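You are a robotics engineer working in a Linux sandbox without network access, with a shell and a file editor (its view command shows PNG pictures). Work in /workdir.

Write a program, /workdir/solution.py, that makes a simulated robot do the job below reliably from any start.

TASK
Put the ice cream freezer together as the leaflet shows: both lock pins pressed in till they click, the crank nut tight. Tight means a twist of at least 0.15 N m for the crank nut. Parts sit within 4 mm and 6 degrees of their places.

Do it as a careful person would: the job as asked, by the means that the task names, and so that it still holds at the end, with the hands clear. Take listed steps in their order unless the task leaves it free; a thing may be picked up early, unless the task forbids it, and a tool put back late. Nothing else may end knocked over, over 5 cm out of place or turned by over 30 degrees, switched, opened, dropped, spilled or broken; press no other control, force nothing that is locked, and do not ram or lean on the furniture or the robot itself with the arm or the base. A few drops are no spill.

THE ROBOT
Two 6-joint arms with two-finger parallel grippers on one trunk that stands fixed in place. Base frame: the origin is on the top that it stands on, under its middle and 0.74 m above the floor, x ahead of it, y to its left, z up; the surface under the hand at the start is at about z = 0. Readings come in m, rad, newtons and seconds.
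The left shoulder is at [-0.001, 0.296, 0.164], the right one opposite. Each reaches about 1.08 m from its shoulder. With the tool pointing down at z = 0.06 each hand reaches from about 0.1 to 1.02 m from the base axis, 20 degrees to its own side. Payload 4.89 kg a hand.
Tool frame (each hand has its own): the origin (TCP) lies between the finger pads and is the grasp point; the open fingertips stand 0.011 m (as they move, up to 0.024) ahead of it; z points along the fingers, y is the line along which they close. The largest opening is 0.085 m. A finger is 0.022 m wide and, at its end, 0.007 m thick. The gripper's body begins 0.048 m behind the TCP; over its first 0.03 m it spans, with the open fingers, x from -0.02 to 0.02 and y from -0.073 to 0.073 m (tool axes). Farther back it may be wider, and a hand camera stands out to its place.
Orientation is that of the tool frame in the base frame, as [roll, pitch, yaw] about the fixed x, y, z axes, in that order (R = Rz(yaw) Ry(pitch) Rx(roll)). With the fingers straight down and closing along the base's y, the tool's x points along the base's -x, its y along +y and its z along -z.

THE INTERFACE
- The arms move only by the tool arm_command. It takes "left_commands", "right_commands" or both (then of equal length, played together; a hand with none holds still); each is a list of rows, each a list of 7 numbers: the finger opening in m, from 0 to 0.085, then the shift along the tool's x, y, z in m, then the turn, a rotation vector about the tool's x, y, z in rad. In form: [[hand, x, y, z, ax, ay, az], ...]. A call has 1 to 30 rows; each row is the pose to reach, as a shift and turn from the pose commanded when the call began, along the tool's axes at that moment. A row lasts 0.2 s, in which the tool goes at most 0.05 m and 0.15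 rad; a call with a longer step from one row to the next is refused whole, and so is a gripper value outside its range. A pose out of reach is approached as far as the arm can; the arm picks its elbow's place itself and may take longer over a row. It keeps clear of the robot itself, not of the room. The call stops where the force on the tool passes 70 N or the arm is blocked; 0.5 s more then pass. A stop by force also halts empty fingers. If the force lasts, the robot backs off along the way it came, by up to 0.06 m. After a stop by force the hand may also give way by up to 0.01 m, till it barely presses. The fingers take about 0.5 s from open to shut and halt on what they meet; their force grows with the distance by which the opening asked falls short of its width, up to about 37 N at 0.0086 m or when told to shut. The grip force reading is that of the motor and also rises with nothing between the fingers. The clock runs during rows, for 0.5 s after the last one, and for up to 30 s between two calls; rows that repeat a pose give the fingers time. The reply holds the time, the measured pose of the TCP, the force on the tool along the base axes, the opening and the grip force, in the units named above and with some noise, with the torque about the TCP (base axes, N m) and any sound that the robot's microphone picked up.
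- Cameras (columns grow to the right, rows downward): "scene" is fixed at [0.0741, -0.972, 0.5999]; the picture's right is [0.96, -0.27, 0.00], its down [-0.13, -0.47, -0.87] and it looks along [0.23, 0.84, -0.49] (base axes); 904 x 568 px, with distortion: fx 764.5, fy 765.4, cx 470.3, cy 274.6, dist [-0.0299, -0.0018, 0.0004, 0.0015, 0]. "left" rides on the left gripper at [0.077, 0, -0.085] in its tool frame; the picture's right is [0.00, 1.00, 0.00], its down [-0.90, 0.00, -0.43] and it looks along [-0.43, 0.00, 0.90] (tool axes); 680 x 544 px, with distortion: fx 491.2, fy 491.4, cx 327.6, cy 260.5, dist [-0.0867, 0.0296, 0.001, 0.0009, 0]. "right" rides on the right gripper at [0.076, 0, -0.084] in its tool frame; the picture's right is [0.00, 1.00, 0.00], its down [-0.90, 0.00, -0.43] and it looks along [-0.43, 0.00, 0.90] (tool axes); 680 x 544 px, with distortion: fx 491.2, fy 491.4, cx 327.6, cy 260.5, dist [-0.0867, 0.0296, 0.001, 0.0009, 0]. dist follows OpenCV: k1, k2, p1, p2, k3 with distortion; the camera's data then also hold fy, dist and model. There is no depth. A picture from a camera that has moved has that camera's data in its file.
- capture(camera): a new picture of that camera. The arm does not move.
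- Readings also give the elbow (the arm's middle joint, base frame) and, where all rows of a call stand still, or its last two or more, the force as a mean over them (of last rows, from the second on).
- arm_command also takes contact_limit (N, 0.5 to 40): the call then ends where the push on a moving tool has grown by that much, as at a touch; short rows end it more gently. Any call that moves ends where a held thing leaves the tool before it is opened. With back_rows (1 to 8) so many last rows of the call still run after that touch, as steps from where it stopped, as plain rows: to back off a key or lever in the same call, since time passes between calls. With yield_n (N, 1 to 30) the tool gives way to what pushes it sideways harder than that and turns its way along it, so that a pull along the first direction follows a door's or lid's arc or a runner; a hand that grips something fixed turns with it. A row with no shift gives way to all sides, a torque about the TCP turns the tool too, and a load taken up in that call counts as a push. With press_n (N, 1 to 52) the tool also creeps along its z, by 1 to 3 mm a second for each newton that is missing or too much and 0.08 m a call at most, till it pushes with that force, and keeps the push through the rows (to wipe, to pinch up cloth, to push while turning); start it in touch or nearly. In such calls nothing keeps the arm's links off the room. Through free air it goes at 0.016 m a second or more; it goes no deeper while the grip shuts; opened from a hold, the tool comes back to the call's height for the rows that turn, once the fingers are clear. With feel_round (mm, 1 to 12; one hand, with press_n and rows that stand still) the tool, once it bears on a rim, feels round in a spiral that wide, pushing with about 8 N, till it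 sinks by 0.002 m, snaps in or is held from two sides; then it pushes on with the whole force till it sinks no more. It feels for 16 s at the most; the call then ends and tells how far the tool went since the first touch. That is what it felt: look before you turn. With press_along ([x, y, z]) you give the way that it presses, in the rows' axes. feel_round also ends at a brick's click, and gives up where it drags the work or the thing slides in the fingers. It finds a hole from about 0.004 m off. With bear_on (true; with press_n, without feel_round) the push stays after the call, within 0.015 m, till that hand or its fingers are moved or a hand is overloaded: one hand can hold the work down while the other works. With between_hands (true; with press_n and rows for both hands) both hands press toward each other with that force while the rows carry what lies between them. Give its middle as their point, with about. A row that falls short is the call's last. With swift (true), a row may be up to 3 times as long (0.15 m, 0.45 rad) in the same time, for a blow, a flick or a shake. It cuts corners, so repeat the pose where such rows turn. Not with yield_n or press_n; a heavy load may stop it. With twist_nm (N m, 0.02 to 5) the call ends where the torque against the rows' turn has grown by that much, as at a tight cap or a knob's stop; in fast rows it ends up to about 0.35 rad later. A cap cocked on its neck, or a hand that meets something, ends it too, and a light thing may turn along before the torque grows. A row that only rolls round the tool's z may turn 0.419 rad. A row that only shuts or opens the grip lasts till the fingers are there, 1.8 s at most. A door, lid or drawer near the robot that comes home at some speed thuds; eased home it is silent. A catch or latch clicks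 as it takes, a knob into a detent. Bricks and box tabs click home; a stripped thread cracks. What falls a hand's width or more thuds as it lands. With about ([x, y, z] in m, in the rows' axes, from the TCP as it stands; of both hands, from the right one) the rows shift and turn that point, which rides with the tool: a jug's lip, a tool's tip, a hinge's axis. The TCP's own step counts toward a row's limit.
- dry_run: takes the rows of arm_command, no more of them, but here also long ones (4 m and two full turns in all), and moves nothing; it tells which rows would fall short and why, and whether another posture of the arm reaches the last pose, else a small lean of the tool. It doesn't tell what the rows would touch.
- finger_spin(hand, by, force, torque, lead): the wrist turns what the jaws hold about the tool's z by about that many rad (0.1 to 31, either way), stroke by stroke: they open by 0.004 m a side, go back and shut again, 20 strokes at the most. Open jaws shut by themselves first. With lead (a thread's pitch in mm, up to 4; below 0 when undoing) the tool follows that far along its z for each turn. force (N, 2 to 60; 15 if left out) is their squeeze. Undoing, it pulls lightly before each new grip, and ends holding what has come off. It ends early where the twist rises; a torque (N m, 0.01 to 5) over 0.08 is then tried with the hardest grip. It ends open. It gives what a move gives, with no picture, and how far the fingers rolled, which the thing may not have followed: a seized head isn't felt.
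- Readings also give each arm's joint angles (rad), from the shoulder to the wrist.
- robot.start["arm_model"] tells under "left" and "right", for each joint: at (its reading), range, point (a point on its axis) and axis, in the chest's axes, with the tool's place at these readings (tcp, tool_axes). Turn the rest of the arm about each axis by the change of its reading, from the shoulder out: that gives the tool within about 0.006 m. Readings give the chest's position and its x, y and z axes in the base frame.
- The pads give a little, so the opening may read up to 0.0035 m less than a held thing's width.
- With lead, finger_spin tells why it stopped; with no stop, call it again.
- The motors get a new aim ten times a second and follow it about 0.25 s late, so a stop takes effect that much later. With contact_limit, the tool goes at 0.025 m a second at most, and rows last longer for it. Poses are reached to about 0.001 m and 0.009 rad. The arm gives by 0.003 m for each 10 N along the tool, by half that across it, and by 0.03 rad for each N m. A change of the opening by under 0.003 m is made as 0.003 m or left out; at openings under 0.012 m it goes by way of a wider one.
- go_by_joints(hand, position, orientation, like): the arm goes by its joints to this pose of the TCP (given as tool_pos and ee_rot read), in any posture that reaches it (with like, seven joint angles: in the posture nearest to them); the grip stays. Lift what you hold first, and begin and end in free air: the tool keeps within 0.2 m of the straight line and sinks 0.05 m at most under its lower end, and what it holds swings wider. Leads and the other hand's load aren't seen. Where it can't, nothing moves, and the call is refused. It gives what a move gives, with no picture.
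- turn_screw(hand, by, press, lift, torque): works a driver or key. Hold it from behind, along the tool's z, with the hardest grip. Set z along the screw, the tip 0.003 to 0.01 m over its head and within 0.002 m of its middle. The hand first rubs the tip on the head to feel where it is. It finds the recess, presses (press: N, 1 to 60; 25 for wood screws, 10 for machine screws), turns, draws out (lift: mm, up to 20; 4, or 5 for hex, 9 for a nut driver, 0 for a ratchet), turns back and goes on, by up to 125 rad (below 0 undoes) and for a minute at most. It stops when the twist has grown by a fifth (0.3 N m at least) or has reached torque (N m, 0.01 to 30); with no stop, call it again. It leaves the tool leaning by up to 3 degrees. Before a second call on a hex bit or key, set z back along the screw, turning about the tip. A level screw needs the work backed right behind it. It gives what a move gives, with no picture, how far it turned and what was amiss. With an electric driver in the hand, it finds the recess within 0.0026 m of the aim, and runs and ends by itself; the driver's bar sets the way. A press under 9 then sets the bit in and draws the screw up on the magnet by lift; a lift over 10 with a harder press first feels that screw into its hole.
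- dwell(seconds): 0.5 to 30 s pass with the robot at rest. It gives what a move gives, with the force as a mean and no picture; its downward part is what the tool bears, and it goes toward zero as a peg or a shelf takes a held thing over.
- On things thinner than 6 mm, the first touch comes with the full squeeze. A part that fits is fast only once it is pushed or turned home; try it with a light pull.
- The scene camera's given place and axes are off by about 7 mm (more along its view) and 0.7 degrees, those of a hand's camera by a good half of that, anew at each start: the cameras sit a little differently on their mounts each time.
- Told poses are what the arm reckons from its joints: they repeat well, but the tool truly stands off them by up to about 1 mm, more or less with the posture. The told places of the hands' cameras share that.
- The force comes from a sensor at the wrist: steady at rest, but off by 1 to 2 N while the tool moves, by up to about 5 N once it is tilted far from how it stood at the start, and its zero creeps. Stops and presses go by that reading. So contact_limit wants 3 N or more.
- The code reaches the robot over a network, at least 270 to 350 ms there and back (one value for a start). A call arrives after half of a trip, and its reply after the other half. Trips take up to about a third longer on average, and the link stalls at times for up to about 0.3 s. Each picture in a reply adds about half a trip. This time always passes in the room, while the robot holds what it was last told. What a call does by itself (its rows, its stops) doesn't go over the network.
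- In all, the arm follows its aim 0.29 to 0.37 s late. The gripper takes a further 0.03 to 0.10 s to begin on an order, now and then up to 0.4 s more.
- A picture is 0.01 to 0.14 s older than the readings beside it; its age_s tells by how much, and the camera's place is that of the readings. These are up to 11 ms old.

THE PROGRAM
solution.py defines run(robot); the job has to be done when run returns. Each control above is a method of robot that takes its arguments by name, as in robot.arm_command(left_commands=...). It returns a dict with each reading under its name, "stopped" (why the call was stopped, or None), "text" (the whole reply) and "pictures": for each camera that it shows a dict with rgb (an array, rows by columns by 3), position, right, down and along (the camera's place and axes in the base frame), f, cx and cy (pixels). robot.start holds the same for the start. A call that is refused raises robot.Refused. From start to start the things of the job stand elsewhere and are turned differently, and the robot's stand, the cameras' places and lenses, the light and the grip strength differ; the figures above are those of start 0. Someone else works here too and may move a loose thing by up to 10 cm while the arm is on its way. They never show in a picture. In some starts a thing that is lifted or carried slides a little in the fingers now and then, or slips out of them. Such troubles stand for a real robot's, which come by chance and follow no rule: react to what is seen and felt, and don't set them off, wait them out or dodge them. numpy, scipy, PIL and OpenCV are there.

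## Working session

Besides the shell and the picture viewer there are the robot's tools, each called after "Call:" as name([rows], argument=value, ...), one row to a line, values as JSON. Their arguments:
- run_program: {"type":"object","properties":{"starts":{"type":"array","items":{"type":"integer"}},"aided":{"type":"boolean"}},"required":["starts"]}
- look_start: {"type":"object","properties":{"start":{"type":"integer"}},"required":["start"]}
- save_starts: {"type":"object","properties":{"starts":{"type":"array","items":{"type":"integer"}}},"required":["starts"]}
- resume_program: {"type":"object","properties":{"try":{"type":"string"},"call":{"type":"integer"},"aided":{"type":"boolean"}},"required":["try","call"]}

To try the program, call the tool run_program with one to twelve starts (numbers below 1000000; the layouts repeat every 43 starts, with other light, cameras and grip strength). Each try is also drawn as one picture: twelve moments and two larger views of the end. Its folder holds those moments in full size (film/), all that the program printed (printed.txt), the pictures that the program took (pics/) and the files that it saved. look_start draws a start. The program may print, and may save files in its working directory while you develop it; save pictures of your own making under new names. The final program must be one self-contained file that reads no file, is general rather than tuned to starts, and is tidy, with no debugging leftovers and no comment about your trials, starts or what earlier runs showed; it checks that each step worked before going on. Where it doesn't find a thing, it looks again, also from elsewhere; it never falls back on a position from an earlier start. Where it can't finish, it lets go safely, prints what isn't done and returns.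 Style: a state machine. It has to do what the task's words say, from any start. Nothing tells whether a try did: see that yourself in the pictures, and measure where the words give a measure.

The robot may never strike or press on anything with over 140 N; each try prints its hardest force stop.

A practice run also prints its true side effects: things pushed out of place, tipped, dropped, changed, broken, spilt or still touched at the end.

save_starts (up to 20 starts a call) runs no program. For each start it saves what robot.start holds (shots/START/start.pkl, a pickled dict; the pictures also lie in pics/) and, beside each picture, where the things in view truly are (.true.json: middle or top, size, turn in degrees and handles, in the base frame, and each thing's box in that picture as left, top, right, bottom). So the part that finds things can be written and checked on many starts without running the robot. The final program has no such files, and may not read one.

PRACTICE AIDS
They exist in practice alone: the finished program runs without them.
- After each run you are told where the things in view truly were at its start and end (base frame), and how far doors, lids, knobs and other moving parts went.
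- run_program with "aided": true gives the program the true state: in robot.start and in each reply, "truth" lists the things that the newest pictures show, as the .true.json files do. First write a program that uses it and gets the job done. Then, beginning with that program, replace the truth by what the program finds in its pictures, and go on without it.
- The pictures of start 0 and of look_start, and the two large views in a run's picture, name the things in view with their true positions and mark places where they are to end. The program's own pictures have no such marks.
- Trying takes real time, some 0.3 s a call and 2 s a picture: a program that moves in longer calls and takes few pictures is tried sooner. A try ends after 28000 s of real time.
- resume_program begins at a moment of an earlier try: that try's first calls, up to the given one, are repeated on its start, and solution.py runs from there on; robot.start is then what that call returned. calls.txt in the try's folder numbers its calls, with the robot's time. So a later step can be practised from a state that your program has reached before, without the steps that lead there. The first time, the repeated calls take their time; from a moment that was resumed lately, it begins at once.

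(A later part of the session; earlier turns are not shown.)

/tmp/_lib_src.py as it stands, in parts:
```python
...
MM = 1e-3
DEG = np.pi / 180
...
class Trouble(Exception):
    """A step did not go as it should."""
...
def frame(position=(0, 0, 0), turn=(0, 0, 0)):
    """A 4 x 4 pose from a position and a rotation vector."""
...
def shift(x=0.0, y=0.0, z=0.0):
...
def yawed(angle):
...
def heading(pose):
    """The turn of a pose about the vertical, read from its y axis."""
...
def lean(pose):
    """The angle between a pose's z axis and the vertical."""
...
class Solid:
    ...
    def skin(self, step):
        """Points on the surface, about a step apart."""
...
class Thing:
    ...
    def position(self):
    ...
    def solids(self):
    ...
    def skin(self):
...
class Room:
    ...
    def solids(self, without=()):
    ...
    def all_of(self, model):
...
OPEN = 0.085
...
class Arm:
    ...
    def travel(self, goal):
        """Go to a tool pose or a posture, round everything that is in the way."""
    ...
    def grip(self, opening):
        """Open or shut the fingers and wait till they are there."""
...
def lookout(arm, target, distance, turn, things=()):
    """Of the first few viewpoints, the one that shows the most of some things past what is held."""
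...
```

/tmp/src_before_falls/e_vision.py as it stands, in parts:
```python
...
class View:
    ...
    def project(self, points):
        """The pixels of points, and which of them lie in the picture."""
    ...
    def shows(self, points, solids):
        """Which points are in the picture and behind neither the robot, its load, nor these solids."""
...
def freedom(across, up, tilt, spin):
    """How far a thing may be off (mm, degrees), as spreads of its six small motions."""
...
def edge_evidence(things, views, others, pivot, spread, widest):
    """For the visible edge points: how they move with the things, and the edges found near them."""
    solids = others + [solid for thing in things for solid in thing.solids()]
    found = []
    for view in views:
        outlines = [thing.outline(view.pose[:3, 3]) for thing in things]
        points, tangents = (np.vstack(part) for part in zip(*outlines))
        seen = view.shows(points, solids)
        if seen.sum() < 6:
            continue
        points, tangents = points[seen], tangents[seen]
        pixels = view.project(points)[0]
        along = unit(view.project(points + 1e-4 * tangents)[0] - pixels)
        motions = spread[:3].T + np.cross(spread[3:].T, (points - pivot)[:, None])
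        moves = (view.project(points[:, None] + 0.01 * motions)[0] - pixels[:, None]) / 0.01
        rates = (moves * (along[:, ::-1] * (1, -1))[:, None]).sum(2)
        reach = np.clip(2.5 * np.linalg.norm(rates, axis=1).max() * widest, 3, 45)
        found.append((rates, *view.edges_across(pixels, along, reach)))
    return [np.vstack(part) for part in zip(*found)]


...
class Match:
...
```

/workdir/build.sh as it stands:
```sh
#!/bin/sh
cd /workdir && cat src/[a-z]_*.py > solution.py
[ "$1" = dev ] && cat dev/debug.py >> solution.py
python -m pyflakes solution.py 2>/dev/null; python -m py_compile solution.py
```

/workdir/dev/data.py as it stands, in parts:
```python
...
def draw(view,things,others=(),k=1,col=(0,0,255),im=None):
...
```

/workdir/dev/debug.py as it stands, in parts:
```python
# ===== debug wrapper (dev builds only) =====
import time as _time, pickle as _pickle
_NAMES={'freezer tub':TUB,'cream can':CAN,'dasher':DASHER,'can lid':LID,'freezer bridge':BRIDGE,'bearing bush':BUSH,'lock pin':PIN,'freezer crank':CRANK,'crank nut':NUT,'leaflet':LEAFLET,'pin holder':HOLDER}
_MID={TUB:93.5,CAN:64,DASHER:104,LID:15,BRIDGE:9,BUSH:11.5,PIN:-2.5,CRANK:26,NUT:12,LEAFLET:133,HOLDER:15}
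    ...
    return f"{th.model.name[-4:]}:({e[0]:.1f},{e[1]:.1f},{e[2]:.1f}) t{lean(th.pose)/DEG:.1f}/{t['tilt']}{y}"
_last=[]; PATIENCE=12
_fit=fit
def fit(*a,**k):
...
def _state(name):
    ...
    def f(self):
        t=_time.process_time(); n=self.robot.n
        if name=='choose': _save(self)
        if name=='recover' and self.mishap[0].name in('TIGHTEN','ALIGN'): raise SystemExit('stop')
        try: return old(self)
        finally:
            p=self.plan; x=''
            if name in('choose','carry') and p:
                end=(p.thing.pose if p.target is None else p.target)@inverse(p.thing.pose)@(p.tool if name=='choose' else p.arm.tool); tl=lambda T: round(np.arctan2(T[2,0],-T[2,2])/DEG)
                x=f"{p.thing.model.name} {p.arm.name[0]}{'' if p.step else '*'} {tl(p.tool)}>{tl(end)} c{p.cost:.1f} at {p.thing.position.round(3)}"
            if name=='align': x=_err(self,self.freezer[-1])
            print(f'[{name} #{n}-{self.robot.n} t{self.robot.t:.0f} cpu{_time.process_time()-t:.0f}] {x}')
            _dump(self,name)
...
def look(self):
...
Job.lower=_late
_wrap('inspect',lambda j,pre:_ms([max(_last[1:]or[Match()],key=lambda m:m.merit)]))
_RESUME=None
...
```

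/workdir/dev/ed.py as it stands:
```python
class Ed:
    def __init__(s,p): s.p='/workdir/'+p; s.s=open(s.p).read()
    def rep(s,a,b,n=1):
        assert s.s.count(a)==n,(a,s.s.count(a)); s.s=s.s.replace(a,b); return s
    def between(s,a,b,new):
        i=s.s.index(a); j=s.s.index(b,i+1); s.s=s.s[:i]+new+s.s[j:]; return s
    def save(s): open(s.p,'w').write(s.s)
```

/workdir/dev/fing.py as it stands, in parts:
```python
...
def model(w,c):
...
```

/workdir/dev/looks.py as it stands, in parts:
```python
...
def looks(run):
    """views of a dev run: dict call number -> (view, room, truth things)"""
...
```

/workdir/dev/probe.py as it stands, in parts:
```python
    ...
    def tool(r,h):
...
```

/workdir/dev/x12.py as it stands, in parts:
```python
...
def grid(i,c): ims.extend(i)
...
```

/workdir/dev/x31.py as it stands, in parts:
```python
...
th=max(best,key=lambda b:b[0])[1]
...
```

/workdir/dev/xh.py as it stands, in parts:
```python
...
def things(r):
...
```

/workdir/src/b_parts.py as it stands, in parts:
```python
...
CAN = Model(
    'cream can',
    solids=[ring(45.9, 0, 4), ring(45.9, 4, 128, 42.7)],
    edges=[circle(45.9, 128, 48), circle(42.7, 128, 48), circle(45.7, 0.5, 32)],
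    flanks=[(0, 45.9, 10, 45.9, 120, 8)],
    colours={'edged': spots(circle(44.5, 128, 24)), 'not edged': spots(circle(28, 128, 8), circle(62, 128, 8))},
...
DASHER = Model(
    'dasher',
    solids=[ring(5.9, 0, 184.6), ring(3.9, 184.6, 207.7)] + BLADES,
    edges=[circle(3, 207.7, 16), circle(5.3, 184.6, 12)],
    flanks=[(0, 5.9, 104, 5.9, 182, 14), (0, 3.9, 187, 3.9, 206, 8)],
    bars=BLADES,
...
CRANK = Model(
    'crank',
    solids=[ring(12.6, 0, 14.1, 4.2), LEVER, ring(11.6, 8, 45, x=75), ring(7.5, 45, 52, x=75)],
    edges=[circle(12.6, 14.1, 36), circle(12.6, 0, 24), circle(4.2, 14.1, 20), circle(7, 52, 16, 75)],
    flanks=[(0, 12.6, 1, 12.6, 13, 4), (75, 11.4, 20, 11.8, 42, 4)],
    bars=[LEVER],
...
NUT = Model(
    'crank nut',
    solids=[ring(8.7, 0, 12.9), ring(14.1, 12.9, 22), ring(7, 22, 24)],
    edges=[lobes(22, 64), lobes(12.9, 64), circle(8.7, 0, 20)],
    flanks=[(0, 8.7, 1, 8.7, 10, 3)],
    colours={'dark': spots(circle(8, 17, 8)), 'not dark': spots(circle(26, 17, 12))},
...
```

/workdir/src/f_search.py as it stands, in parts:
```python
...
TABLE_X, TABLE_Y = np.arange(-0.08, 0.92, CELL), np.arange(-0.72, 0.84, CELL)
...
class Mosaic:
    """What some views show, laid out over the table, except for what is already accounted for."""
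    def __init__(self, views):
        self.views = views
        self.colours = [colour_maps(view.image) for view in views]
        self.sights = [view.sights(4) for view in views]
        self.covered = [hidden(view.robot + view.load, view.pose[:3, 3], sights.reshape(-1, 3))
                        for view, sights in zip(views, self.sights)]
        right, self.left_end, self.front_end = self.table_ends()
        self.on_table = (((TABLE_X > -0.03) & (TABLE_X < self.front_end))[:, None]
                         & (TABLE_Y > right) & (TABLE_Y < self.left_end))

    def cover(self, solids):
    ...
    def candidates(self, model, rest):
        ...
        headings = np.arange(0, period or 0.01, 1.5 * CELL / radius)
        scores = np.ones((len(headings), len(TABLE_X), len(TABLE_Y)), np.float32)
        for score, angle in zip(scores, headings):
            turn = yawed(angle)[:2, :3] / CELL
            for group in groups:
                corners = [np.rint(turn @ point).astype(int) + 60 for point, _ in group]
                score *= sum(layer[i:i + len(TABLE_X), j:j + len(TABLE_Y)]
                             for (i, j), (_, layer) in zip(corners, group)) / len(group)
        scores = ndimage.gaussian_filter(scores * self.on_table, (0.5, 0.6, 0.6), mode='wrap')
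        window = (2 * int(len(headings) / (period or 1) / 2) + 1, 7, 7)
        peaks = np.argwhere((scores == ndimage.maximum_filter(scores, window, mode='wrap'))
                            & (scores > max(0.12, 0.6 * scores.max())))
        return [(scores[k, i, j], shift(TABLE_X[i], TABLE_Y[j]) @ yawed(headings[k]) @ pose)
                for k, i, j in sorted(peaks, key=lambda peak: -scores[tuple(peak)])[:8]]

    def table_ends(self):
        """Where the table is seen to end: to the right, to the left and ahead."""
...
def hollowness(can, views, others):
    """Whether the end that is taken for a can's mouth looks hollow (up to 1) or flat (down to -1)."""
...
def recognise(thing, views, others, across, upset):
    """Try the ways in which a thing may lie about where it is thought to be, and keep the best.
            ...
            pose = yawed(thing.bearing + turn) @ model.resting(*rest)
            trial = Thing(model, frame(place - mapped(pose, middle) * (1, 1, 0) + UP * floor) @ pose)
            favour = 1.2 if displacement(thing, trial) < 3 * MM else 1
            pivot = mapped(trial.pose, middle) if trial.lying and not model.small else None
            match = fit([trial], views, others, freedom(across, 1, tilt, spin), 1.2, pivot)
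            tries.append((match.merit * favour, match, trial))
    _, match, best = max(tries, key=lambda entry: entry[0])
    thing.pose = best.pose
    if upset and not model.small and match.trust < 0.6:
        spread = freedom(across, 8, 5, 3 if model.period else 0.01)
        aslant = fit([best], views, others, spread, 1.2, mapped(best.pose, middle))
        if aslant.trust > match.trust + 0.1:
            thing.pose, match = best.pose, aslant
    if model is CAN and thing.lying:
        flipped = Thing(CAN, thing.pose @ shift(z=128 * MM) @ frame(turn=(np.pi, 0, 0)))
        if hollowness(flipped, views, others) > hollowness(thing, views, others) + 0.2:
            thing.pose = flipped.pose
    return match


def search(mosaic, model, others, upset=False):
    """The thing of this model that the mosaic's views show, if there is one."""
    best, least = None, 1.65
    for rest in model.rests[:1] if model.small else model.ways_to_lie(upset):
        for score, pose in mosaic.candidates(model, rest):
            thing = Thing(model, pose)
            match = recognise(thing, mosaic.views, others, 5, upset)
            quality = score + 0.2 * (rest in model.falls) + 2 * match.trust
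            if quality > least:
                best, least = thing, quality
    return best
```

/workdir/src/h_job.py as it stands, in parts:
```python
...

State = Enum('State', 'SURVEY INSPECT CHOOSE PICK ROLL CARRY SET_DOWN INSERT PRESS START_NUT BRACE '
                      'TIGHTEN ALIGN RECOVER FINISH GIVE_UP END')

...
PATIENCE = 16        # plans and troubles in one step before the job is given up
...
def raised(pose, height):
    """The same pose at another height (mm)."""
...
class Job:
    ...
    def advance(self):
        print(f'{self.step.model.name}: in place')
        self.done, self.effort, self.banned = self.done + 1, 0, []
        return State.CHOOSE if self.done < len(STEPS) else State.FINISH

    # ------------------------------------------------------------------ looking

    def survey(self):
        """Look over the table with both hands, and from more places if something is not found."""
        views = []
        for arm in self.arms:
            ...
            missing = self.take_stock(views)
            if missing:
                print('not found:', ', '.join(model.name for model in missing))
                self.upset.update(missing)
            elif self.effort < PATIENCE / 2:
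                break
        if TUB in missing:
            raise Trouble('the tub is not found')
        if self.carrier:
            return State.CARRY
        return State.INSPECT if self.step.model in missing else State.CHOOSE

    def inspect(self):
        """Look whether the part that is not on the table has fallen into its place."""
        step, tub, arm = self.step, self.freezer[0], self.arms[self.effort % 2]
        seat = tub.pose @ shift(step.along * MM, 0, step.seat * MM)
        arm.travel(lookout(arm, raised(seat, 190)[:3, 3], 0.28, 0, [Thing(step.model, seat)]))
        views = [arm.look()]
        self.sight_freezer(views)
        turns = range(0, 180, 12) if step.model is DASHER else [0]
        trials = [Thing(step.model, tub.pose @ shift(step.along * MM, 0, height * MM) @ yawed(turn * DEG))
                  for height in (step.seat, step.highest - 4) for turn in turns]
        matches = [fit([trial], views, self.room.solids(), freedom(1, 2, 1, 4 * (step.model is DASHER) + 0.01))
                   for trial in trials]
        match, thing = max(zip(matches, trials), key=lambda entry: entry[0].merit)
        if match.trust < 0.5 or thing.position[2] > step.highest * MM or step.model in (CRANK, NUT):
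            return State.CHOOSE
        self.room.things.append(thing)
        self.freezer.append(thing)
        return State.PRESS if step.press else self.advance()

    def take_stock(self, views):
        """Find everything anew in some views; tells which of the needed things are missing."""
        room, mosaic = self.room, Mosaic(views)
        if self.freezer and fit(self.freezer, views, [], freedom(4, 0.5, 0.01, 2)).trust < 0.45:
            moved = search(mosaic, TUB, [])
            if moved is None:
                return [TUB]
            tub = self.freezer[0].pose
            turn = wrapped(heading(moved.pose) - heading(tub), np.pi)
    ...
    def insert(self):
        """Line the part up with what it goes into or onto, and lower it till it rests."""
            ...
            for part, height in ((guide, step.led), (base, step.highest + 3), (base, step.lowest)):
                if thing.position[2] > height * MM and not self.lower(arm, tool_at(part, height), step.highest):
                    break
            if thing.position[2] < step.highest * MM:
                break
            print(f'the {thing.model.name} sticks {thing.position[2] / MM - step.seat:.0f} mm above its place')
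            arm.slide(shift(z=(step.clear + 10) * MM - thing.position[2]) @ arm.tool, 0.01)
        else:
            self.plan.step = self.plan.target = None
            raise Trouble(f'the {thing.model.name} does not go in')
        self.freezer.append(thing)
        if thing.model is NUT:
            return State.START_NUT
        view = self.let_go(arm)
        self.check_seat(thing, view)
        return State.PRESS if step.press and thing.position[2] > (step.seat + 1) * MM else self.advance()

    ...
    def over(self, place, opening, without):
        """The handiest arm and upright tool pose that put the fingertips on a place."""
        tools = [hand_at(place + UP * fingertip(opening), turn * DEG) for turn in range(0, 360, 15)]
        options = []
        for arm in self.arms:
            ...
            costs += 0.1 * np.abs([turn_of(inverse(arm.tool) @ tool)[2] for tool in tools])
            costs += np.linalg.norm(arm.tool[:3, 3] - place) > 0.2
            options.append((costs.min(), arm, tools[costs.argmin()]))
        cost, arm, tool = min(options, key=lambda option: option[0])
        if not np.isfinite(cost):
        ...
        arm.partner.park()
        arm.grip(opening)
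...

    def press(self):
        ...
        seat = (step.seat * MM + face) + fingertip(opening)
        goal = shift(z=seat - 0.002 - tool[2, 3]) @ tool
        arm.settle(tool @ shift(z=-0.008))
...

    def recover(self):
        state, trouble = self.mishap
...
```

Call:
run_program(starts=[19], aided=true)

```text
start 19: the program ran to its end; ended at 302 s after 163 calls; force stops 0; side effects: none; picture: runs/039_start19/film.png
truly, at the start (base frame, m): freezer tub middle [0.341, 0.049, 0.094], turned 136.0 degrees; cream can middle [0.498, 0.135, 0.064], turned -51.0 degrees; dasher middle [0.378, 0.211, 0.104], turned 9.0 degrees; freezer bridge middle [0.476, -0.459, 0.009], turned -98.0 degrees; bearing bush middle [0.439, -0.499, 0.013], turned 12.0 degrees; freezer crank middle [0.395, -0.182, 0.026], turned 109.0 degrees; lock pin middle [0.405, -0.074, 0.011], turned -72.0 degrees; lock pin middle [0.6, -0.467, 0.011], turned 41.0 degrees; crank nut middle [0.306, -0.285, 0.012], turned 96.0 degrees; leaflet middle [0.681, -0.145, 0.133], turned -89.0 degrees; pin holder middle [0.375, -0.43, 0.015], turned -90.0 degrees
truly, at the end (base frame, m): freezer tub middle [0.341, 0.049, 0.094], turned 136.0 degrees; cream can middle [0.341, 0.049, 0.08], turned -74.0 degrees; dasher middle [0.378, 0.211, 0.104], turned 9.0 degrees; can lid middle [0.293, 0.181, 0.015], turned 87.0 degrees; freezer bridge middle [0.476, -0.459, 0.009], turned -98.0 degrees; bearing bush middle [0.439, -0.499, 0.013], turned 12.0 degrees; freezer crank middle [0.395, -0.182, 0.026], turned 109.0 degrees; lock pin middle [0.405, -0.074, 0.011], turned -72.0 degrees; lock pin middle [0.6, -0.467, 0.011], turned 41.0 degrees; crank nut middle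 [0.306, -0.285, 0.012], turned 96.0 degrees; pin holder middle [0.375, -0.43, 0.015], turned -90.0 degrees
[survey #0-26 t44 cpu12] 
[choose #26-26 t44 cpu0] cream can l 0>0 c0.6 at [ 0.498  0.135 -0.001]
   #29 confirm  can:(0.4,0.2,-0.3) t0.0/0 0.92/96
   #33 confirm  can:(0.3,-0.0,0.1) t0.0/0 0.82/104
[pick #26-42 t79 cpu0] 
   #43 sight_held  can:(0.1,-0.6,-0.1) t0.3/0 0.72/66 0.72/66 0.72/66 d[0.1 1.5 0.9] r[-0.3 -0.1  0. ]
[carry #42-43 t79 cpu0] cream can l 0>0 c0.6 at [0.498 0.137 0.074]
   #48 sight_freezer tub:(-0.2,-0.4,-0.6) t0.0/0 y-0.6 0.85/88
   #51 sight_held  can:(0.5,0.1,-0.4) t0.5/0 0.79/63 0.79/63 0.78/64 d[0.5 0.6 0. ] r[-0.2  0.1  0. ]
   #51 sight_freezer tub:(-0.0,-0.3,-0.5) t0.0/0 y-0.7 0.82/153
   #56 l {} z325.8 F[-0.8, -0.5, -0.7] Tz0.0 w0.0269 thud 
[insert #43-56 t96 cpu1] 
INSERT: TEST DROP LATE
[recover #56-58 t99 cpu0] 
[survey #58-83 t142 cpu13] 
[choose #83-83 t142 cpu2] cream can l* 60>-38 c2.1 at [0.653 0.601 0.056]
   #86 confirm  can:(311.3,491.8,-54.3) t99.0/0 0.74/127
[pick #83-86 t161 cpu0] 
[choose #86-86 t161 cpu2] cream can l* 60>-39 c2.7 at [0.652 0.604 0.036]
   #89 confirm  can:(314.9,488.9,-40.0) t98.8/0 0.71/123
[pick #86-89 t166 cpu0] 
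[choose #89-89 t166 cpu2] cream can l* 60>-39 c2.1 at [0.656 0.601 0.05 ]
   #92 confirm  can:(306.9,489.2,-47.5) t98.9/0 0.67/127
[pick #89-92 t170 cpu0] 
[choose #92-92 t170 cpu2] cream can l* 60>-39 c2.2 at [0.649 0.601 0.042]
   #95 confirm  can:(299.8,489.4,-44.3) t99.3/0 0.72/127
[pick #92-95 t174 cpu0] 
[choose #95-95 t174 cpu2] cream can l* 60>-39 c2.1 at [0.641 0.602 0.046]
   #96 confirm  can:(292.2,489.7,-46.0) t99.3/0 0.75/127
[pick #95-96 t174 cpu0] 
[choose #96-96 t174 cpu2] cream can l* 60>-39 c2.1 at [0.633 0.602 0.044]
   #99 confirm  can:(305.2,488.6,-36.2) t98.9/0 0.74/127
[pick #96-99 t180 cpu0] 
[choose #99-99 t180 cpu2] cream can l* 60>-39 c2.1 at [0.646 0.601 0.054]
   #102 confirm  can:(304.4,488.6,-39.9) t99.1/0 0.71/127
   #106 confirm  can:(304.4,488.6,-39.9) t99.1/0 0.21/112
[pick #99-106 t190 cpu0] 
PICK: the cream can has moved
[recover #106-106 t190 cpu0] 
not found: cream can
[survey #106-163 t302 cpu33] 
[choose #163-163 t302 cpu15] cream can l* 60>-39 c2.1 at [0.646 0.601 0.05 ]
CHOOSE: no way is found to take the cream can
Not done: cream can, dasher, lid, bridge, lock pin, lock pin, bush, crank, crank nut
[give_up #163-163 t302 cpu0] 
[finish #163-163 t302 cpu0]
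```

```bash
cd /workdir && export OMP_NUM_THREADS=1 OPENBLAS_NUM_THREADS=1; python - <<'E'
import sys; sys.path.insert(0,'/workdir/dev')
from looks import *
V=looks('039'); print(list(V)); vs=[V[n] for n in V if 58<n<84]; print(Mosaic(vs).table_ends(), Mosaic([V[n] for n in V if n<27]).table_ends())
can=V[86].room.all_of(CAN)
ims=[draw(V[n],can) for n in (vs[0].n,vs[1].n,86,106)]
grid(ims,2,scale=.8)
E
```

```text
[7, 10, 13, 18, 21, 24, 29, 33, 43, 48, 51, 64, 67, 70, 75, 78, 81, 86, 89, 92, 95, 96, 99, 102, 106, 112, 115, 118, 123, 126, 129, 136, 141, 144, 147, 152, 155, 158, 161]
(np.float64(-0.696), np.float64(0.5520000000000012), np.float64(0.8080000000000008)) (np.float64(-0.6839999999999999), np.float64(0.5520000000000012), np.float64(0.8640000000000009))
```

View /workdir/dev/v.png

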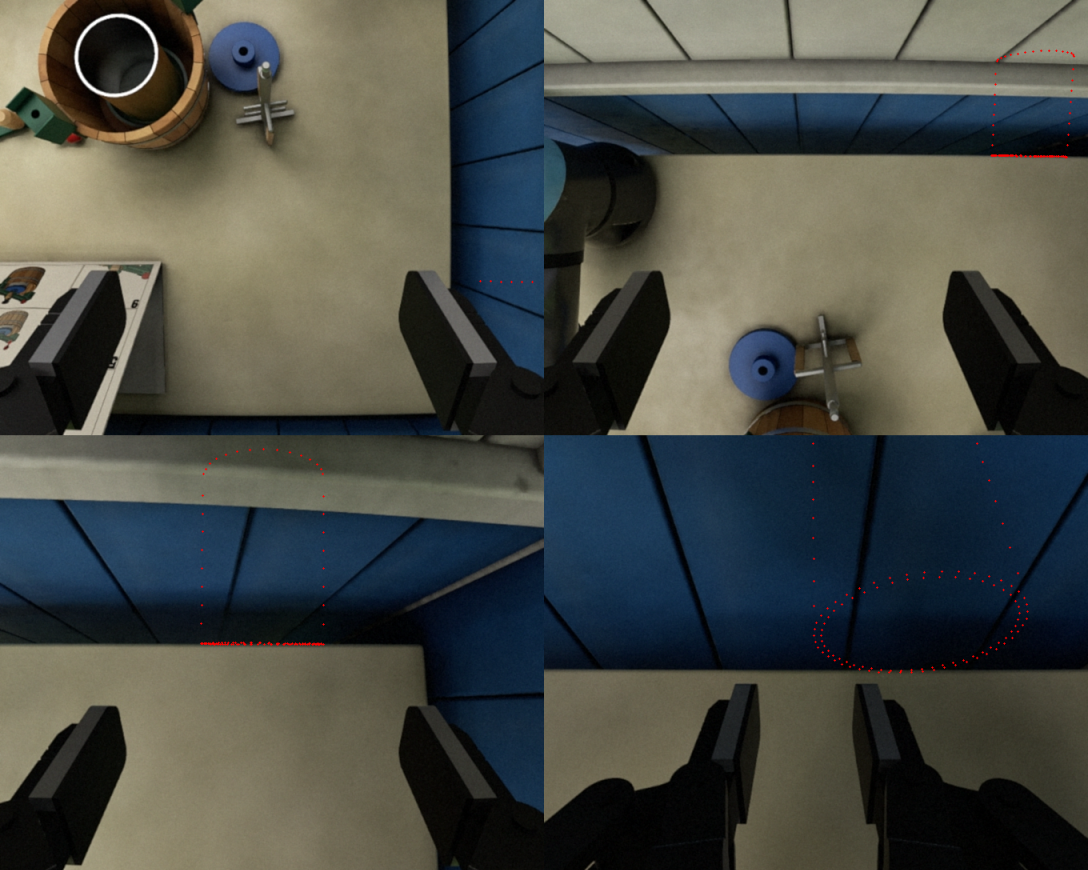

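```bash
cd /workdir && python - <<'E'
import sys; sys.path.insert(0,'dev')
from ed import Ed
e=Ed('src/e_vision.py')
e.rep('''        seen = view.shows(points, solids)
        if seen.sum() < 6:
            continue
''','''        seen = np.flatnonzero(view.shows(points, solids))
        if things[0].lying and not things[0].model.small:    # a circle seen edge on must not count many times
            seen = seen[np.unique(view.project(points[seen])[0] // 8, axis=0, return_index=True)[1]]
        if len(seen) < 6:
            continue
''').save()
e=Ed('src/f_search.py')
e.rep('''        right, self.left_end, self.front_end = self.table_ends()
        self.on_table = (((TABLE_X > -0.03) & (TABLE_X < self.front_end))[:, None]
                         & (TABLE_Y > right) & (TABLE_Y < self.left_end))
''','''        self.right_end, self.left_end, self.front_end = self.table_ends()

    def on_table(self, x, y):
        return (x > -0.03) & (x < self.front_end) & (y > self.right_end) & (y < self.left_end)
''')
e.rep("scores * self.on_table,","scores * self.on_table(TABLE_X[:, None], TABLE_Y),")
e.rep('''            if quality > least:
''','''            if quality > least and (not thing.fallen or mosaic.on_table(*thing.skin().T[:2]).all()):
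''').save()
e=Ed('src/h_job.py')
e.rep('''        if self.carrier:
            return State.CARRY
        return State.INSPECT if self.step.model in missing else State.CHOOSE
''','''        return State.CARRY if self.carrier else State.CHOOSE
''')
e.between("    def inspect(self):","    def take_stock","")
e.rep('''    def recover(self):''','''    def inspect(self):
        """Look whether a part that was lost over the freezer has fallen into its place."""
        step, arm, thing = self.step, self.plan.arm, self.plan.thing
        arm.grip(OPEN)
        arm.travel(lookout(arm, raised(thing.pose, 190)[:3, 3], 0.28, heading(arm.tool)))
        views, others = [arm.look()], self.room.solids([thing])
        seat = self.freezer[0].pose @ shift(step.along * MM)
        turns = np.arange(0, 180, 12) * DEG if step.model is DASHER else [0]
        trials = [Thing(step.model, seat @ shift(z=height * MM) @ yawed(turn))
                  for height in (step.seat, step.highest - 4) for turn in turns]
        spread = freedom(1.5, 2, 1, 4 if step.model is DASHER else 0.3)
        match, best = max(((fit([trial], views, others, spread), trial) for trial in trials),
                          key=lambda entry: entry[0].merit)
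        if match.trust < 0.5 or best.position[2] > step.highest * MM:
            return State.SURVEY
        thing.pose = best.pose
        self.freezer.append(thing)
        return State.PRESS if step.press else self.advance()

    def recover(self):''')
e.rep('''            return State.CHOOSE
        return State.SURVEY

    def finish''','''            return State.CHOOSE
        if state is State.INSERT and not self.carrier and self.step.model not in (CRANK, NUT) \\
                and np.linalg.norm((self.plan.thing.pose - self.plan.target)[:2, 3]) < 0.04:
            return State.INSPECT
        return State.SURVEY

    def finish''')
e.rep("'SURVEY INSPECT CHOOSE PICK ROLL CARRY SET_DOWN INSERT PRESS START_NUT BRACE '\n                      'TIGHTEN ALIGN RECOVER","'SURVEY CHOOSE PICK ROLL CARRY SET_DOWN INSERT PRESS START_NUT BRACE TIGHTEN '\n                      'ALIGN RECOVER INSPECT")
e.rep("            costs += np.linalg.norm(arm.tool[:3, 3] - place) > 0.2\n","            costs += arm is not self.plan.arm\n")
e.rep('''            self.plan.step = self.plan.target = None
            raise Trouble(f'the {thing.model.name} does not go in')''','''            self.plan.step = self.plan.target = None
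            raise Trouble(f'the {thing.model.name} does not go in')''')
e.rep("state is State.INSERT and not self.carrier and self.step.model not in (CRANK, NUT) \\","state is State.INSERT and self.plan.step and not self.carrier and self.step.model not in (CRANK, NUT) \\")
e.save()
e=Ed('dev/debug.py'); e.rep("_last[1:]or[Match()]","_last or[Match()]").save()
E
./build.sh dev; export OMP_NUM_THREADS=1 OPENBLAS_NUM_THREADS=1; python dev/x31.py 039 58 84 'cream can' | sort -k3.2 -r | grep "90, 46" | head -4; echo; python dev/x31.py 038 48 72 'cream can' | grep "90, 46"| head -4; python - <<'E'
import sys; sys.path.insert(0,'/workdir/dev')
from looks import *
for run,ns in (('039',(86,92,106)),('038',(75,81,95,100,104))):
    V=looks(run)
    for n in ns:
        v=V[n]; th=v.room.all_of(CAN)[0]; m=recognise(th,[v],v.room.solids([th]),4,True)
        fl=Thing(CAN, th.pose @ shift(z=128 * MM) @ frame(turn=(np.pi, 0, 0)))
        print(run,n,f'{m.share:.2f}/{m.count} t{m.trust:.2f}',round(lean(th.pose)/DEG),'hollow',round(hollowness(th,[v],v.room.solids([th])),2),round(hollowness(fl,[v],v.room.solids([th])),2))
E
```

```text
  0.44 0.38/49 q1.16 [105. 423.  46.] -98 (90, 46) 90
  0.45 0.36/51 q1.13 [105. 425.  45.] -98 (90, 46) 90
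  0.44 0.34/47 q1.09 [131. 482.  46.] -32 (90, 46) 90
  0.45 0.28/127 q1.01 [ 448. -415.   45.] 90 (90, 46) 90

(90, 46) 0.9s
  0.48 0.57/196 q1.57 [451. 182.  46.] -102 (90, 46) 90
  0.45 0.57/183 q1.53 [451. 182.  46.] -102 (90, 46) 90
  0.42 0.23/146 q0.89 [ 358. -231.   48.] 90 (90, 46) 90
039 86 0.44/50 t0.40 99 hollow 0.0 0.0
039 92 0.40/51 t0.37 100 hollow 0.0 0.0
039 106 0.23/107 t0.24 90 hollow 0.85 0.0
038 75 0.55/59 t0.48 90 hollow 0.0 0.0
038 81 0.64/52 t0.55 90 hollow 0.0 0.0
038 95 0.66/51 t0.56 90 hollow 0.0 0.0
038 100 0.53/67 t0.48 90 hollow 0.0 0.0
038 104 0.78/101 t0.70 90 hollow 0.83 0.0
```

```bash
cd /workdir && python - <<'E'
import sys; sys.path.insert(0,'dev')
from ed import Ed
e=Ed('src/f_search.py')
i=e.s.index("    if upset and not model.small and match.trust"); j=e.s.index("    if model is CAN and thing.lying:"); k=e.s.index("    return match\n\n\ndef search")
e.s=e.s[:i]+e.s[j:k]+e.s[i:j].replace("    if upset","    elif upset",1)+e.s[k:]
e.save()
E
./build.sh dev; echo "_DROPS={DASHER:(0,42),NUT:(0,58),BUSH:(.05,0),BRIDGE:(.08,15)}; _LATE={CAN,LID}" >> solution.py; sed -n '/^def recognise/,/^def search/p' src/f_search.py | tail -18
```

```text
            pivot = mapped(trial.pose, middle) if trial.lying and not model.small else None
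            match = fit([trial], views, others, freedom(across, 1, tilt, spin), 1.2, pivot)
            tries.append((match.merit * favour, match, trial))
    _, match, best = max(tries, key=lambda entry: entry[0])
    thing.pose = best.pose
    if model is CAN and thing.lying:
        flipped = Thing(CAN, thing.pose @ shift(z=128 * MM) @ frame(turn=(np.pi, 0, 0)))
        if hollowness(flipped, views, others) > hollowness(thing, views, others) + 0.2:
            thing.pose = flipped.pose
    elif upset and not model.small and match.trust < 0.6:
        spread = freedom(across, 8, 5, 3 if model.period else 0.01)
        aslant = fit([best], views, others, spread, 1.2, mapped(best.pose, middle))
        if aslant.trust > match.trust + 0.1:
            thing.pose, match = best.pose, aslant
    return match


def search(mosaic, model, others, upset=False):
```

Call:
run_program(starts=[19], aided=true)

```text
start 19: the program ran to its end; ended at 1548 s after 957 calls; force stops 0; side effects: ice dasher was dropped, not set down; ice bridge was dropped, not set down; ice bush was dropped, not set down; ice can was dropped, not set down; ice can lid was dropped, not set down; picture: runs/040_start19/film.png
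truly, at the start (base frame, m): freezer tub middle [0.341, 0.049, 0.094], turned 136.0 degrees; cream can middle [0.498, 0.135, 0.064], turned -51.0 degrees; dasher middle [0.378, 0.211, 0.104], turned 9.0 degrees; freezer bridge middle [0.476, -0.459, 0.009], turned -98.0 degrees; bearing bush middle [0.439, -0.499, 0.013], turned 12.0 degrees; freezer crank middle [0.395, -0.182, 0.026], turned 109.0 degrees; lock pin middle [0.405, -0.074, 0.011], turned -72.0 degrees; lock pin middle [0.6, -0.467, 0.011], turned 41.0 degrees; crank nut middle [0.306, -0.285, 0.012], turned 96.0 degrees; leaflet middle [0.681, -0.145, 0.133], turned -89.0 degrees; pin holder middle [0.375, -0.43, 0.015], turned -90.0 degrees
truly, at the end (base frame, m): freezer tub middle [0.342, 0.047, 0.094], turned 135.0 degrees; cream can middle [0.343, 0.047, 0.08], turned -77.0 degrees; dasher middle [0.342, 0.048, 0.124], turned -128.0 degrees; can lid middle [0.342, 0.048, 0.15], turned 114.0 degrees; freezer bridge middle [0.342, 0.047, 0.185], turned -45.0 degrees; bearing bush middle [0.342, 0.047, 0.192], turned -7.0 degrees; freezer crank middle [0.347, 0.084, 0.231], turned 83.0 degrees; lock pin middle [0.413, -0.024, 0.186], turned -99.0 degrees; lock pin middle [0.271, 0.117, 0.186], turned -145.0 degrees; crank nut middle [0.342, 0.048, 0.231], turned -74.0 degrees
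 -2.6, 10.7] Tz0.02 w0.0295  
[start_nut #827-833 t1300 cpu0] 
   #836 sight_crank rank:(-0.1,0.3,0.1) t1.9/4 y-0.5  nut:(-0.2,0.1,0.8) t0.2/0 z226.8 0.73/96
[brace #833-847 t1326 cpu1] 
   #861 r {'press_n': 11, 'twist_nm': 0.16} z248.1 F[-2.7, 3.0, 8.6] Tz0.0 w0.0295  
   #867 r {'press_n': 11, 'twist_nm': 0.16} z247.3 F[-1.0, -0.1, 10.0] Tz0.02 w0.0295  
   #873 r {'press_n': 11, 'twist_nm': 0.16} z248.1 F[-1.5, -2.0, 11.0] Tz0.04 w0.0295  
   #877 r {'press_n': 11, 'twist_nm': 0.16} z247.2 F[-1.4, -1.1, 11.3] Tz0.04 w0.0295  
   #882 r {'press_n': 11, 'twist_nm': 0.16} z247.7 F[0.5, 1.9, 10.8] Tz0.04 w0.0295  
   #888 r {'press_n': 11, 'twist_nm': 0.16} z246.9 F[-0.6, -1.1, 8.6] Tz0.03 w0.0295  
   #893 r {'press_n': 11, 'twist_nm': 0.16} z247.5 F[-0.7, 1.6, 10.9] Tz0.01 w0.0295  
   #898 r {'press_n': 11, 'twist_nm': 0.16} z247.5 F[-1.3, 0.3, 11.0] Tz0.03 w0.0295  
   #903 r {'press_n': 11, 'twist_nm': 0.16} z247.8 F[-1.7, -0.9, 12.0] Tz0.02 w0.0295  
   #907 r {'press_n': 11, 'twist_nm': 0.16} z247.6 F[-1.2, -0.5, 11.5] Tz0.03 w0.0295  
   #911 r {'press_n': 11, 'twist_nm': 0.16} z247.2 F[-1.7, -0.4, 12.7] Tz0.03 w0.0295  
   #915 r {'press_n': 11, 'twist_nm': 0.16} z247.4 F[-2.1, -0.5, 12.0] Tz0.04 w0.0295  
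   #919 r {'press_n': 11, 'twist_nm': 0.16} z247.1 F[-1.6, -1.2, 11.7] Tz0.03 w0.0295  
   #923 r {'press_n': 11, 'twist_nm': 0.16} z247.1 F[-1.8, -1.2, 11.8] Tz0.01 w0.0295  
   #928 r {'press_n': 11, 'twist_nm': 0.16} z247.8 F[0.7, -0.1, -0.8] Tz-0.07 w0.0293  row 8 (right hand): the torque grew by the amount asked; the commanded pose is now t
   #933 r {'press_n': 11} z247.9 F[0.1, 1.3, 10.8] Tz0.11 w0.0295  
   #934 r {'press_n': 11} z247.9 F[-0.5, 2.0, 10.7] Tz0.12 w0.0295  
   #935 r {'press_n': 11} z247.8 F[-1.6, -0.6, 11.1] Tz0.13 w0.0295  
   #936 r {'press_n': 11} z247.6 F[-3.9, 1.3, 11.6] Tz0.19 w0.0295  
   #937 r {'press_n': 11} z247.6 F[-3.5, 0.9, 10.7] Tz0.18 w0.0295  
   #938 r {'press_n': 11} z247.5 F[-4.0, 1.1, 11.2] Tz0.24 w0.0295  
   #939 r {'press_n': 11} z247.5 F[-3.6, 0.5, 10.9] Tz0.26 w0.0295  
   #940 r {'press_n': 11} z247.4 F[-3.7, 0.8, 10.8] Tz0.28 w0.0295  
   #941 r {'press_n': 11} z247.4 F[-4.6, 1.1, 11.3] Tz0.33 w0.0295  
crank nut: tightened with 0.33 N m
[tighten #847-943 t1525 cpu1] 
   #955 sight_crank rank:(-0.4,0.0,-0.8) t0.9/0 y-0.5  nut:(0.2,-0.4,1.8) t0.2/0 z220.8 0.76/98
crank nut: in place
[align #943-955 t1541 cpu1]  nut:(0.2,-0.4,1.8) t0.2/0
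The freezer is put together.
[finish #955-957 t1548 cpu0]
```

```bash
cd /workdir; cat > dev/show.sh <<'E'
#!/bin/sh
# short view of a dev run's log
grep -v "press_n': 11" /workdir/runs/$1*/printed.txt | grep -v "sight_freezer\|check_seat\|^\[recover\|^\[insert\|^\[pick\|^\[press\|^\[carry\|^\[set_down\|sight_held\|touch; the\|: in place" | cut -c1-${2:-130}
E
chmod +x dev/show.sh; dev/show.sh 040 | head -90
```

```text
[survey #0-26 t44 cpu14] 
[choose #26-26 t44 cpu0] cream can l 0>0 c0.6 at [ 0.498  0.135 -0.001]
   #29 confirm  can:(0.3,0.3,-0.3) t0.0/0 0.92/96
   #33 confirm  can:(0.6,0.4,-0.8) t0.0/0 0.82/104
   #58 l {} z324.4 F[-0.2, -0.6, -1.0] Tz0.01 w0.0269 thud 
INSERT: TEST DROP LATE
[inspect #60-64 t107 cpu0] 
   #64 inspect 0.94/96
[choose #64-64 t107 cpu0] dasher l 0>0 c0.1 at [0.378 0.211 0.   ]
   #67 confirm sher:(0.6,0.2,-0.2) t0.0/0 y0.4 0.72/136
   #71 confirm sher:(0.1,0.2,-0.0) t0.0/0 y0.2 0.68/173
   #85 l {} z240.0 F[-1.1, 0.4, -1.9] Tz0.0 w0.042 thud 
CARRY: TEST DROP
[survey #87-114 t184 cpu20] 
[choose #114-114 t184 cpu1] dasher l* 45>-54 c1.6 at [0.303 0.29  0.038]
   #117 confirm sher:(-0.2,-0.6,-0.9) t100.5/100 y66.1 0.63/108
   #121 confirm sher:(-1.2,0.2,-0.3) t99.9/100 y67.0 0.67/113
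   #146 confirm sher:(0.0,0.1,-0.3) t0.0/0 y-0.1 0.80/119
[choose #146-146 t250 cpu0] dasher l 0>0 c0.2 at [ 0.49  0.29 -0.  ]
   #153 confirm sher:(-0.3,0.2,-0.0) t0.0/0 y-0.6 0.68/136
   #157 confirm sher:(-0.1,-0.0,-0.6) t0.0/0 y-0.0 0.64/178
[choose #188-188 t310 cpu2] lid l -30>-30 c2.0 at [ 0.28   0.168 -0.   ]
   #193 confirm lid:(-0.9,-0.6,-0.9) t0.0/0 0.83/122
   #197 confirm lid:(-0.9,-1.6,-0.5) t0.0/0 0.74/132
INSERT: TEST DROP LATE
[inspect #223-227 t367 cpu0] 
   #227 inspect 0.84/95
PRESS: the fingers do not find the lid
PRESS: the fingers do not find the lid
PRESS: the fingers do not find the lid
PRESS: the fingers do not find the lid
PRESS: the fingers do not find the lid
PRESS: the fingers do not find the lid
PRESS: the fingers do not find the lid
PRESS: the fingers do not find the lid
   #333 l {'press_n': 28} z188.6 F[-4.6, 3.5, 29.2] Tz0.02 w0.018  
[choose #336-336 t508 cpu0] bridge r 0>0 c0.9 at [ 0.476 -0.459 -0.   ]
   #343 confirm idge:(-0.4,-0.3,-0.8) t0.0/0 y-0.6 0.87/144
   #347 confirm idge:(-0.6,-0.1,-0.6) t0.0/0 y-0.6 0.82/114
CARRY: TEST DROP
[survey #363-389 t594 cpu9] 
[choose #389-389 t594 cpu0] bridge r 0>0 c0.9 at [ 0.478 -0.452 -0.001]
   #392 confirm idge:(-0.4,0.6,-0.7) t0.0/0 y-0.5 0.87/144
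   #396 confirm idge:(-0.4,0.9,-0.4) t0.0/0 y-0.5 0.85/125
[choose #428-428 t659 cpu2] lock pin r 45>-45 c2.5 at [ 0.598 -0.469  0.011]
   #431 confirm  pin:(-0.5,-0.2,0.0) t90.0/90 0.66/120
   #435 confirm  pin:(0.1,0.3,-0.9) t90.0/90 0.60/110
   #481 r {'press_n': 28} z231.0 F[-1.7, -3.7, 27.0] Tz0.02 w0.0 snap 
[choose #485-485 t744 cpu3] lock pin r* -30>-30 c3.5 at [ 0.405 -0.072  0.011]
   #490 confirm  pin:(-0.1,-0.4,-0.6) t90.0/90 0.59/109
   #496 confirm  pin:(-0.1,-0.0,-0.5) t90.0/90 0.76/97
   #521 confirm  pin:(0.1,-0.8,-0.5) t90.0/90 0.78/97
[choose #521-521 t800 cpu0] lock pin r 60>-30 c1.7 at [ 0.487 -0.315  0.01 ]
   #524 confirm  pin:(0.6,-0.6,0.3) t90.0/90 0.66/120
   #528 confirm  pin:(-0.0,-0.2,-0.4) t90.0/90 0.63/104
   #563 r {'press_n': 28} z231.2 F[-3.5, -0.8, 27.7] Tz0.01 w0.0 snap 
[choose #566-566 t865 cpu8] bush r 45>-24 c5.3 at [ 0.441 -0.488  0.009]
   #569 confirm bush:(-0.6,-0.1,-0.9) t69.0/69 0.82/106
   #573 confirm bush:(-0.4,-0.0,-1.0) t69.0/69 0.79/101
   #587 r {} z154.1 F[-0.2, 0.6, -2.0] Tz0.0 w0.06 thud 
CARRY: TEST DROP
[survey #587-612 t951 cpu6] 
[choose #612-612 t951 cpu4] bush r 45>-24 c2.8 at [ 0.427 -0.606  0.01 ]
   #615 confirm bush:(-0.5,0.5,-0.8) t69.0/69 0.80/106
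   #619 confirm bush:(-0.6,0.3,-0.6) t69.0/69 0.80/102
   #663 r {'press_n': 28} z226.3 F[-2.1, -1.4, 29.6] Tz0.04 w0.0168  
[choose #666-666 t1040 cpu3] crank r 0>0 c2.0 at [ 0.407 -0.217 -0.   ]
   #671 confirm rank:(0.3,0.2,0.2) t0.0/0 y-0.2 0.81/77
   #675 confirm rank:(-0.1,-0.2,-0.1) t0.0/0 y-0.2 0.76/106
[choose #707-707 t1099 cpu0] crank nut r 0>0 c0.5 at [ 0.306 -0.285 -0.001]
   #710 confirm  nut:(-0.2,-0.5,-0.0) t0.0/0 0.95/104
   #714 confirm  nut:(0.2,-0.2,-0.9) t0.0/0 0.85/95
CARRY: TEST DROP
[survey #730-757 t1178 cpu8] 
[choose #757-757 t1178 cpu6] crank nut r* 60>-30 c2.5 at [ 0.27  -0.262  0.015]
   #760 confirm  nut:(0.2,0.3,-0.1) t90.0/90 0.70/122
   #764 confirm  nut:(-0.3,-0.1,-0.9) t90.0/90 0.64/113
   #789 confirm  nut:(-0.1,-0.4,-0.5) t0.0/0 0.81/113
[choose #789-789 t1238 cpu0] crank nut r 0>0 c0.6 at [ 0.341 -0.19  -0.001]
   #792 confirm  nut:(-0.2,-0.2,0.2) t0.0/0 0.95/104
   #796 confirm  nut:(-0.1,-0.4,-1.0) t0.0/0 0.85/95
[start_nut #827-833 t1300 cpu0] 
   #836 sight_crank rank:(-0.1,0.3,0.1) t1.9/4 y-0.5  nut:(-0.2,0.1,0.8) t0.2/0 z226.8 0.73/96
[brace #833-847 t1326 cpu1] 
crank nut: tightened with 0.33 N m
[tighten #847-943 t1525 cpu1] 
   #955 sight_crank rank:(-0.4,0.0,-0.8) t0.9/0 y-0.5  nut:(0.2,-0.4,1.8) t0.2/0 z220.8 0.76/98
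[align #943-955 t1541 cpu1]  nut:(0.2,-0.4,1.8) t0.2/0
The freezer is put together.
[finish #955-957 t1548 cpu0] 
```

```bash
cd /workdir && python - <<'E'
import sys; sys.path.insert(0,'dev')
from ed import Ed
e=Ed('src/h_job.py')
e.rep("goal = shift(z=seat - 0.002 - tool[2, 3]) @ tool","goal = shift(z=seat - 0.005 - tool[2, 3]) @ tool").save()
e=Ed('dev/debug.py')
e.rep("import time as _time, pickle as _pickle\n","""import time as _time, pickle as _pickle, builtins as _b
def print(*a):
    s=' '.join(map(str,a)); open('log.txt','a').write(s+'\\n')
    if s[:1] not in ' [' and not s.endswith('in place'): _b.print(s[:150])
""")
e.rep("_last=[]; PATIENCE=12","_last=[]")
e.rep("        if name=='recover' and self.mishap[0].name in('TIGHTEN','ALIGN'): raise SystemExit('stop')\n","")
e.save()
E
sed -i 's/printed.txt/log.txt/' dev/show.sh; ./build.sh dev
```

```text
(no output)
```

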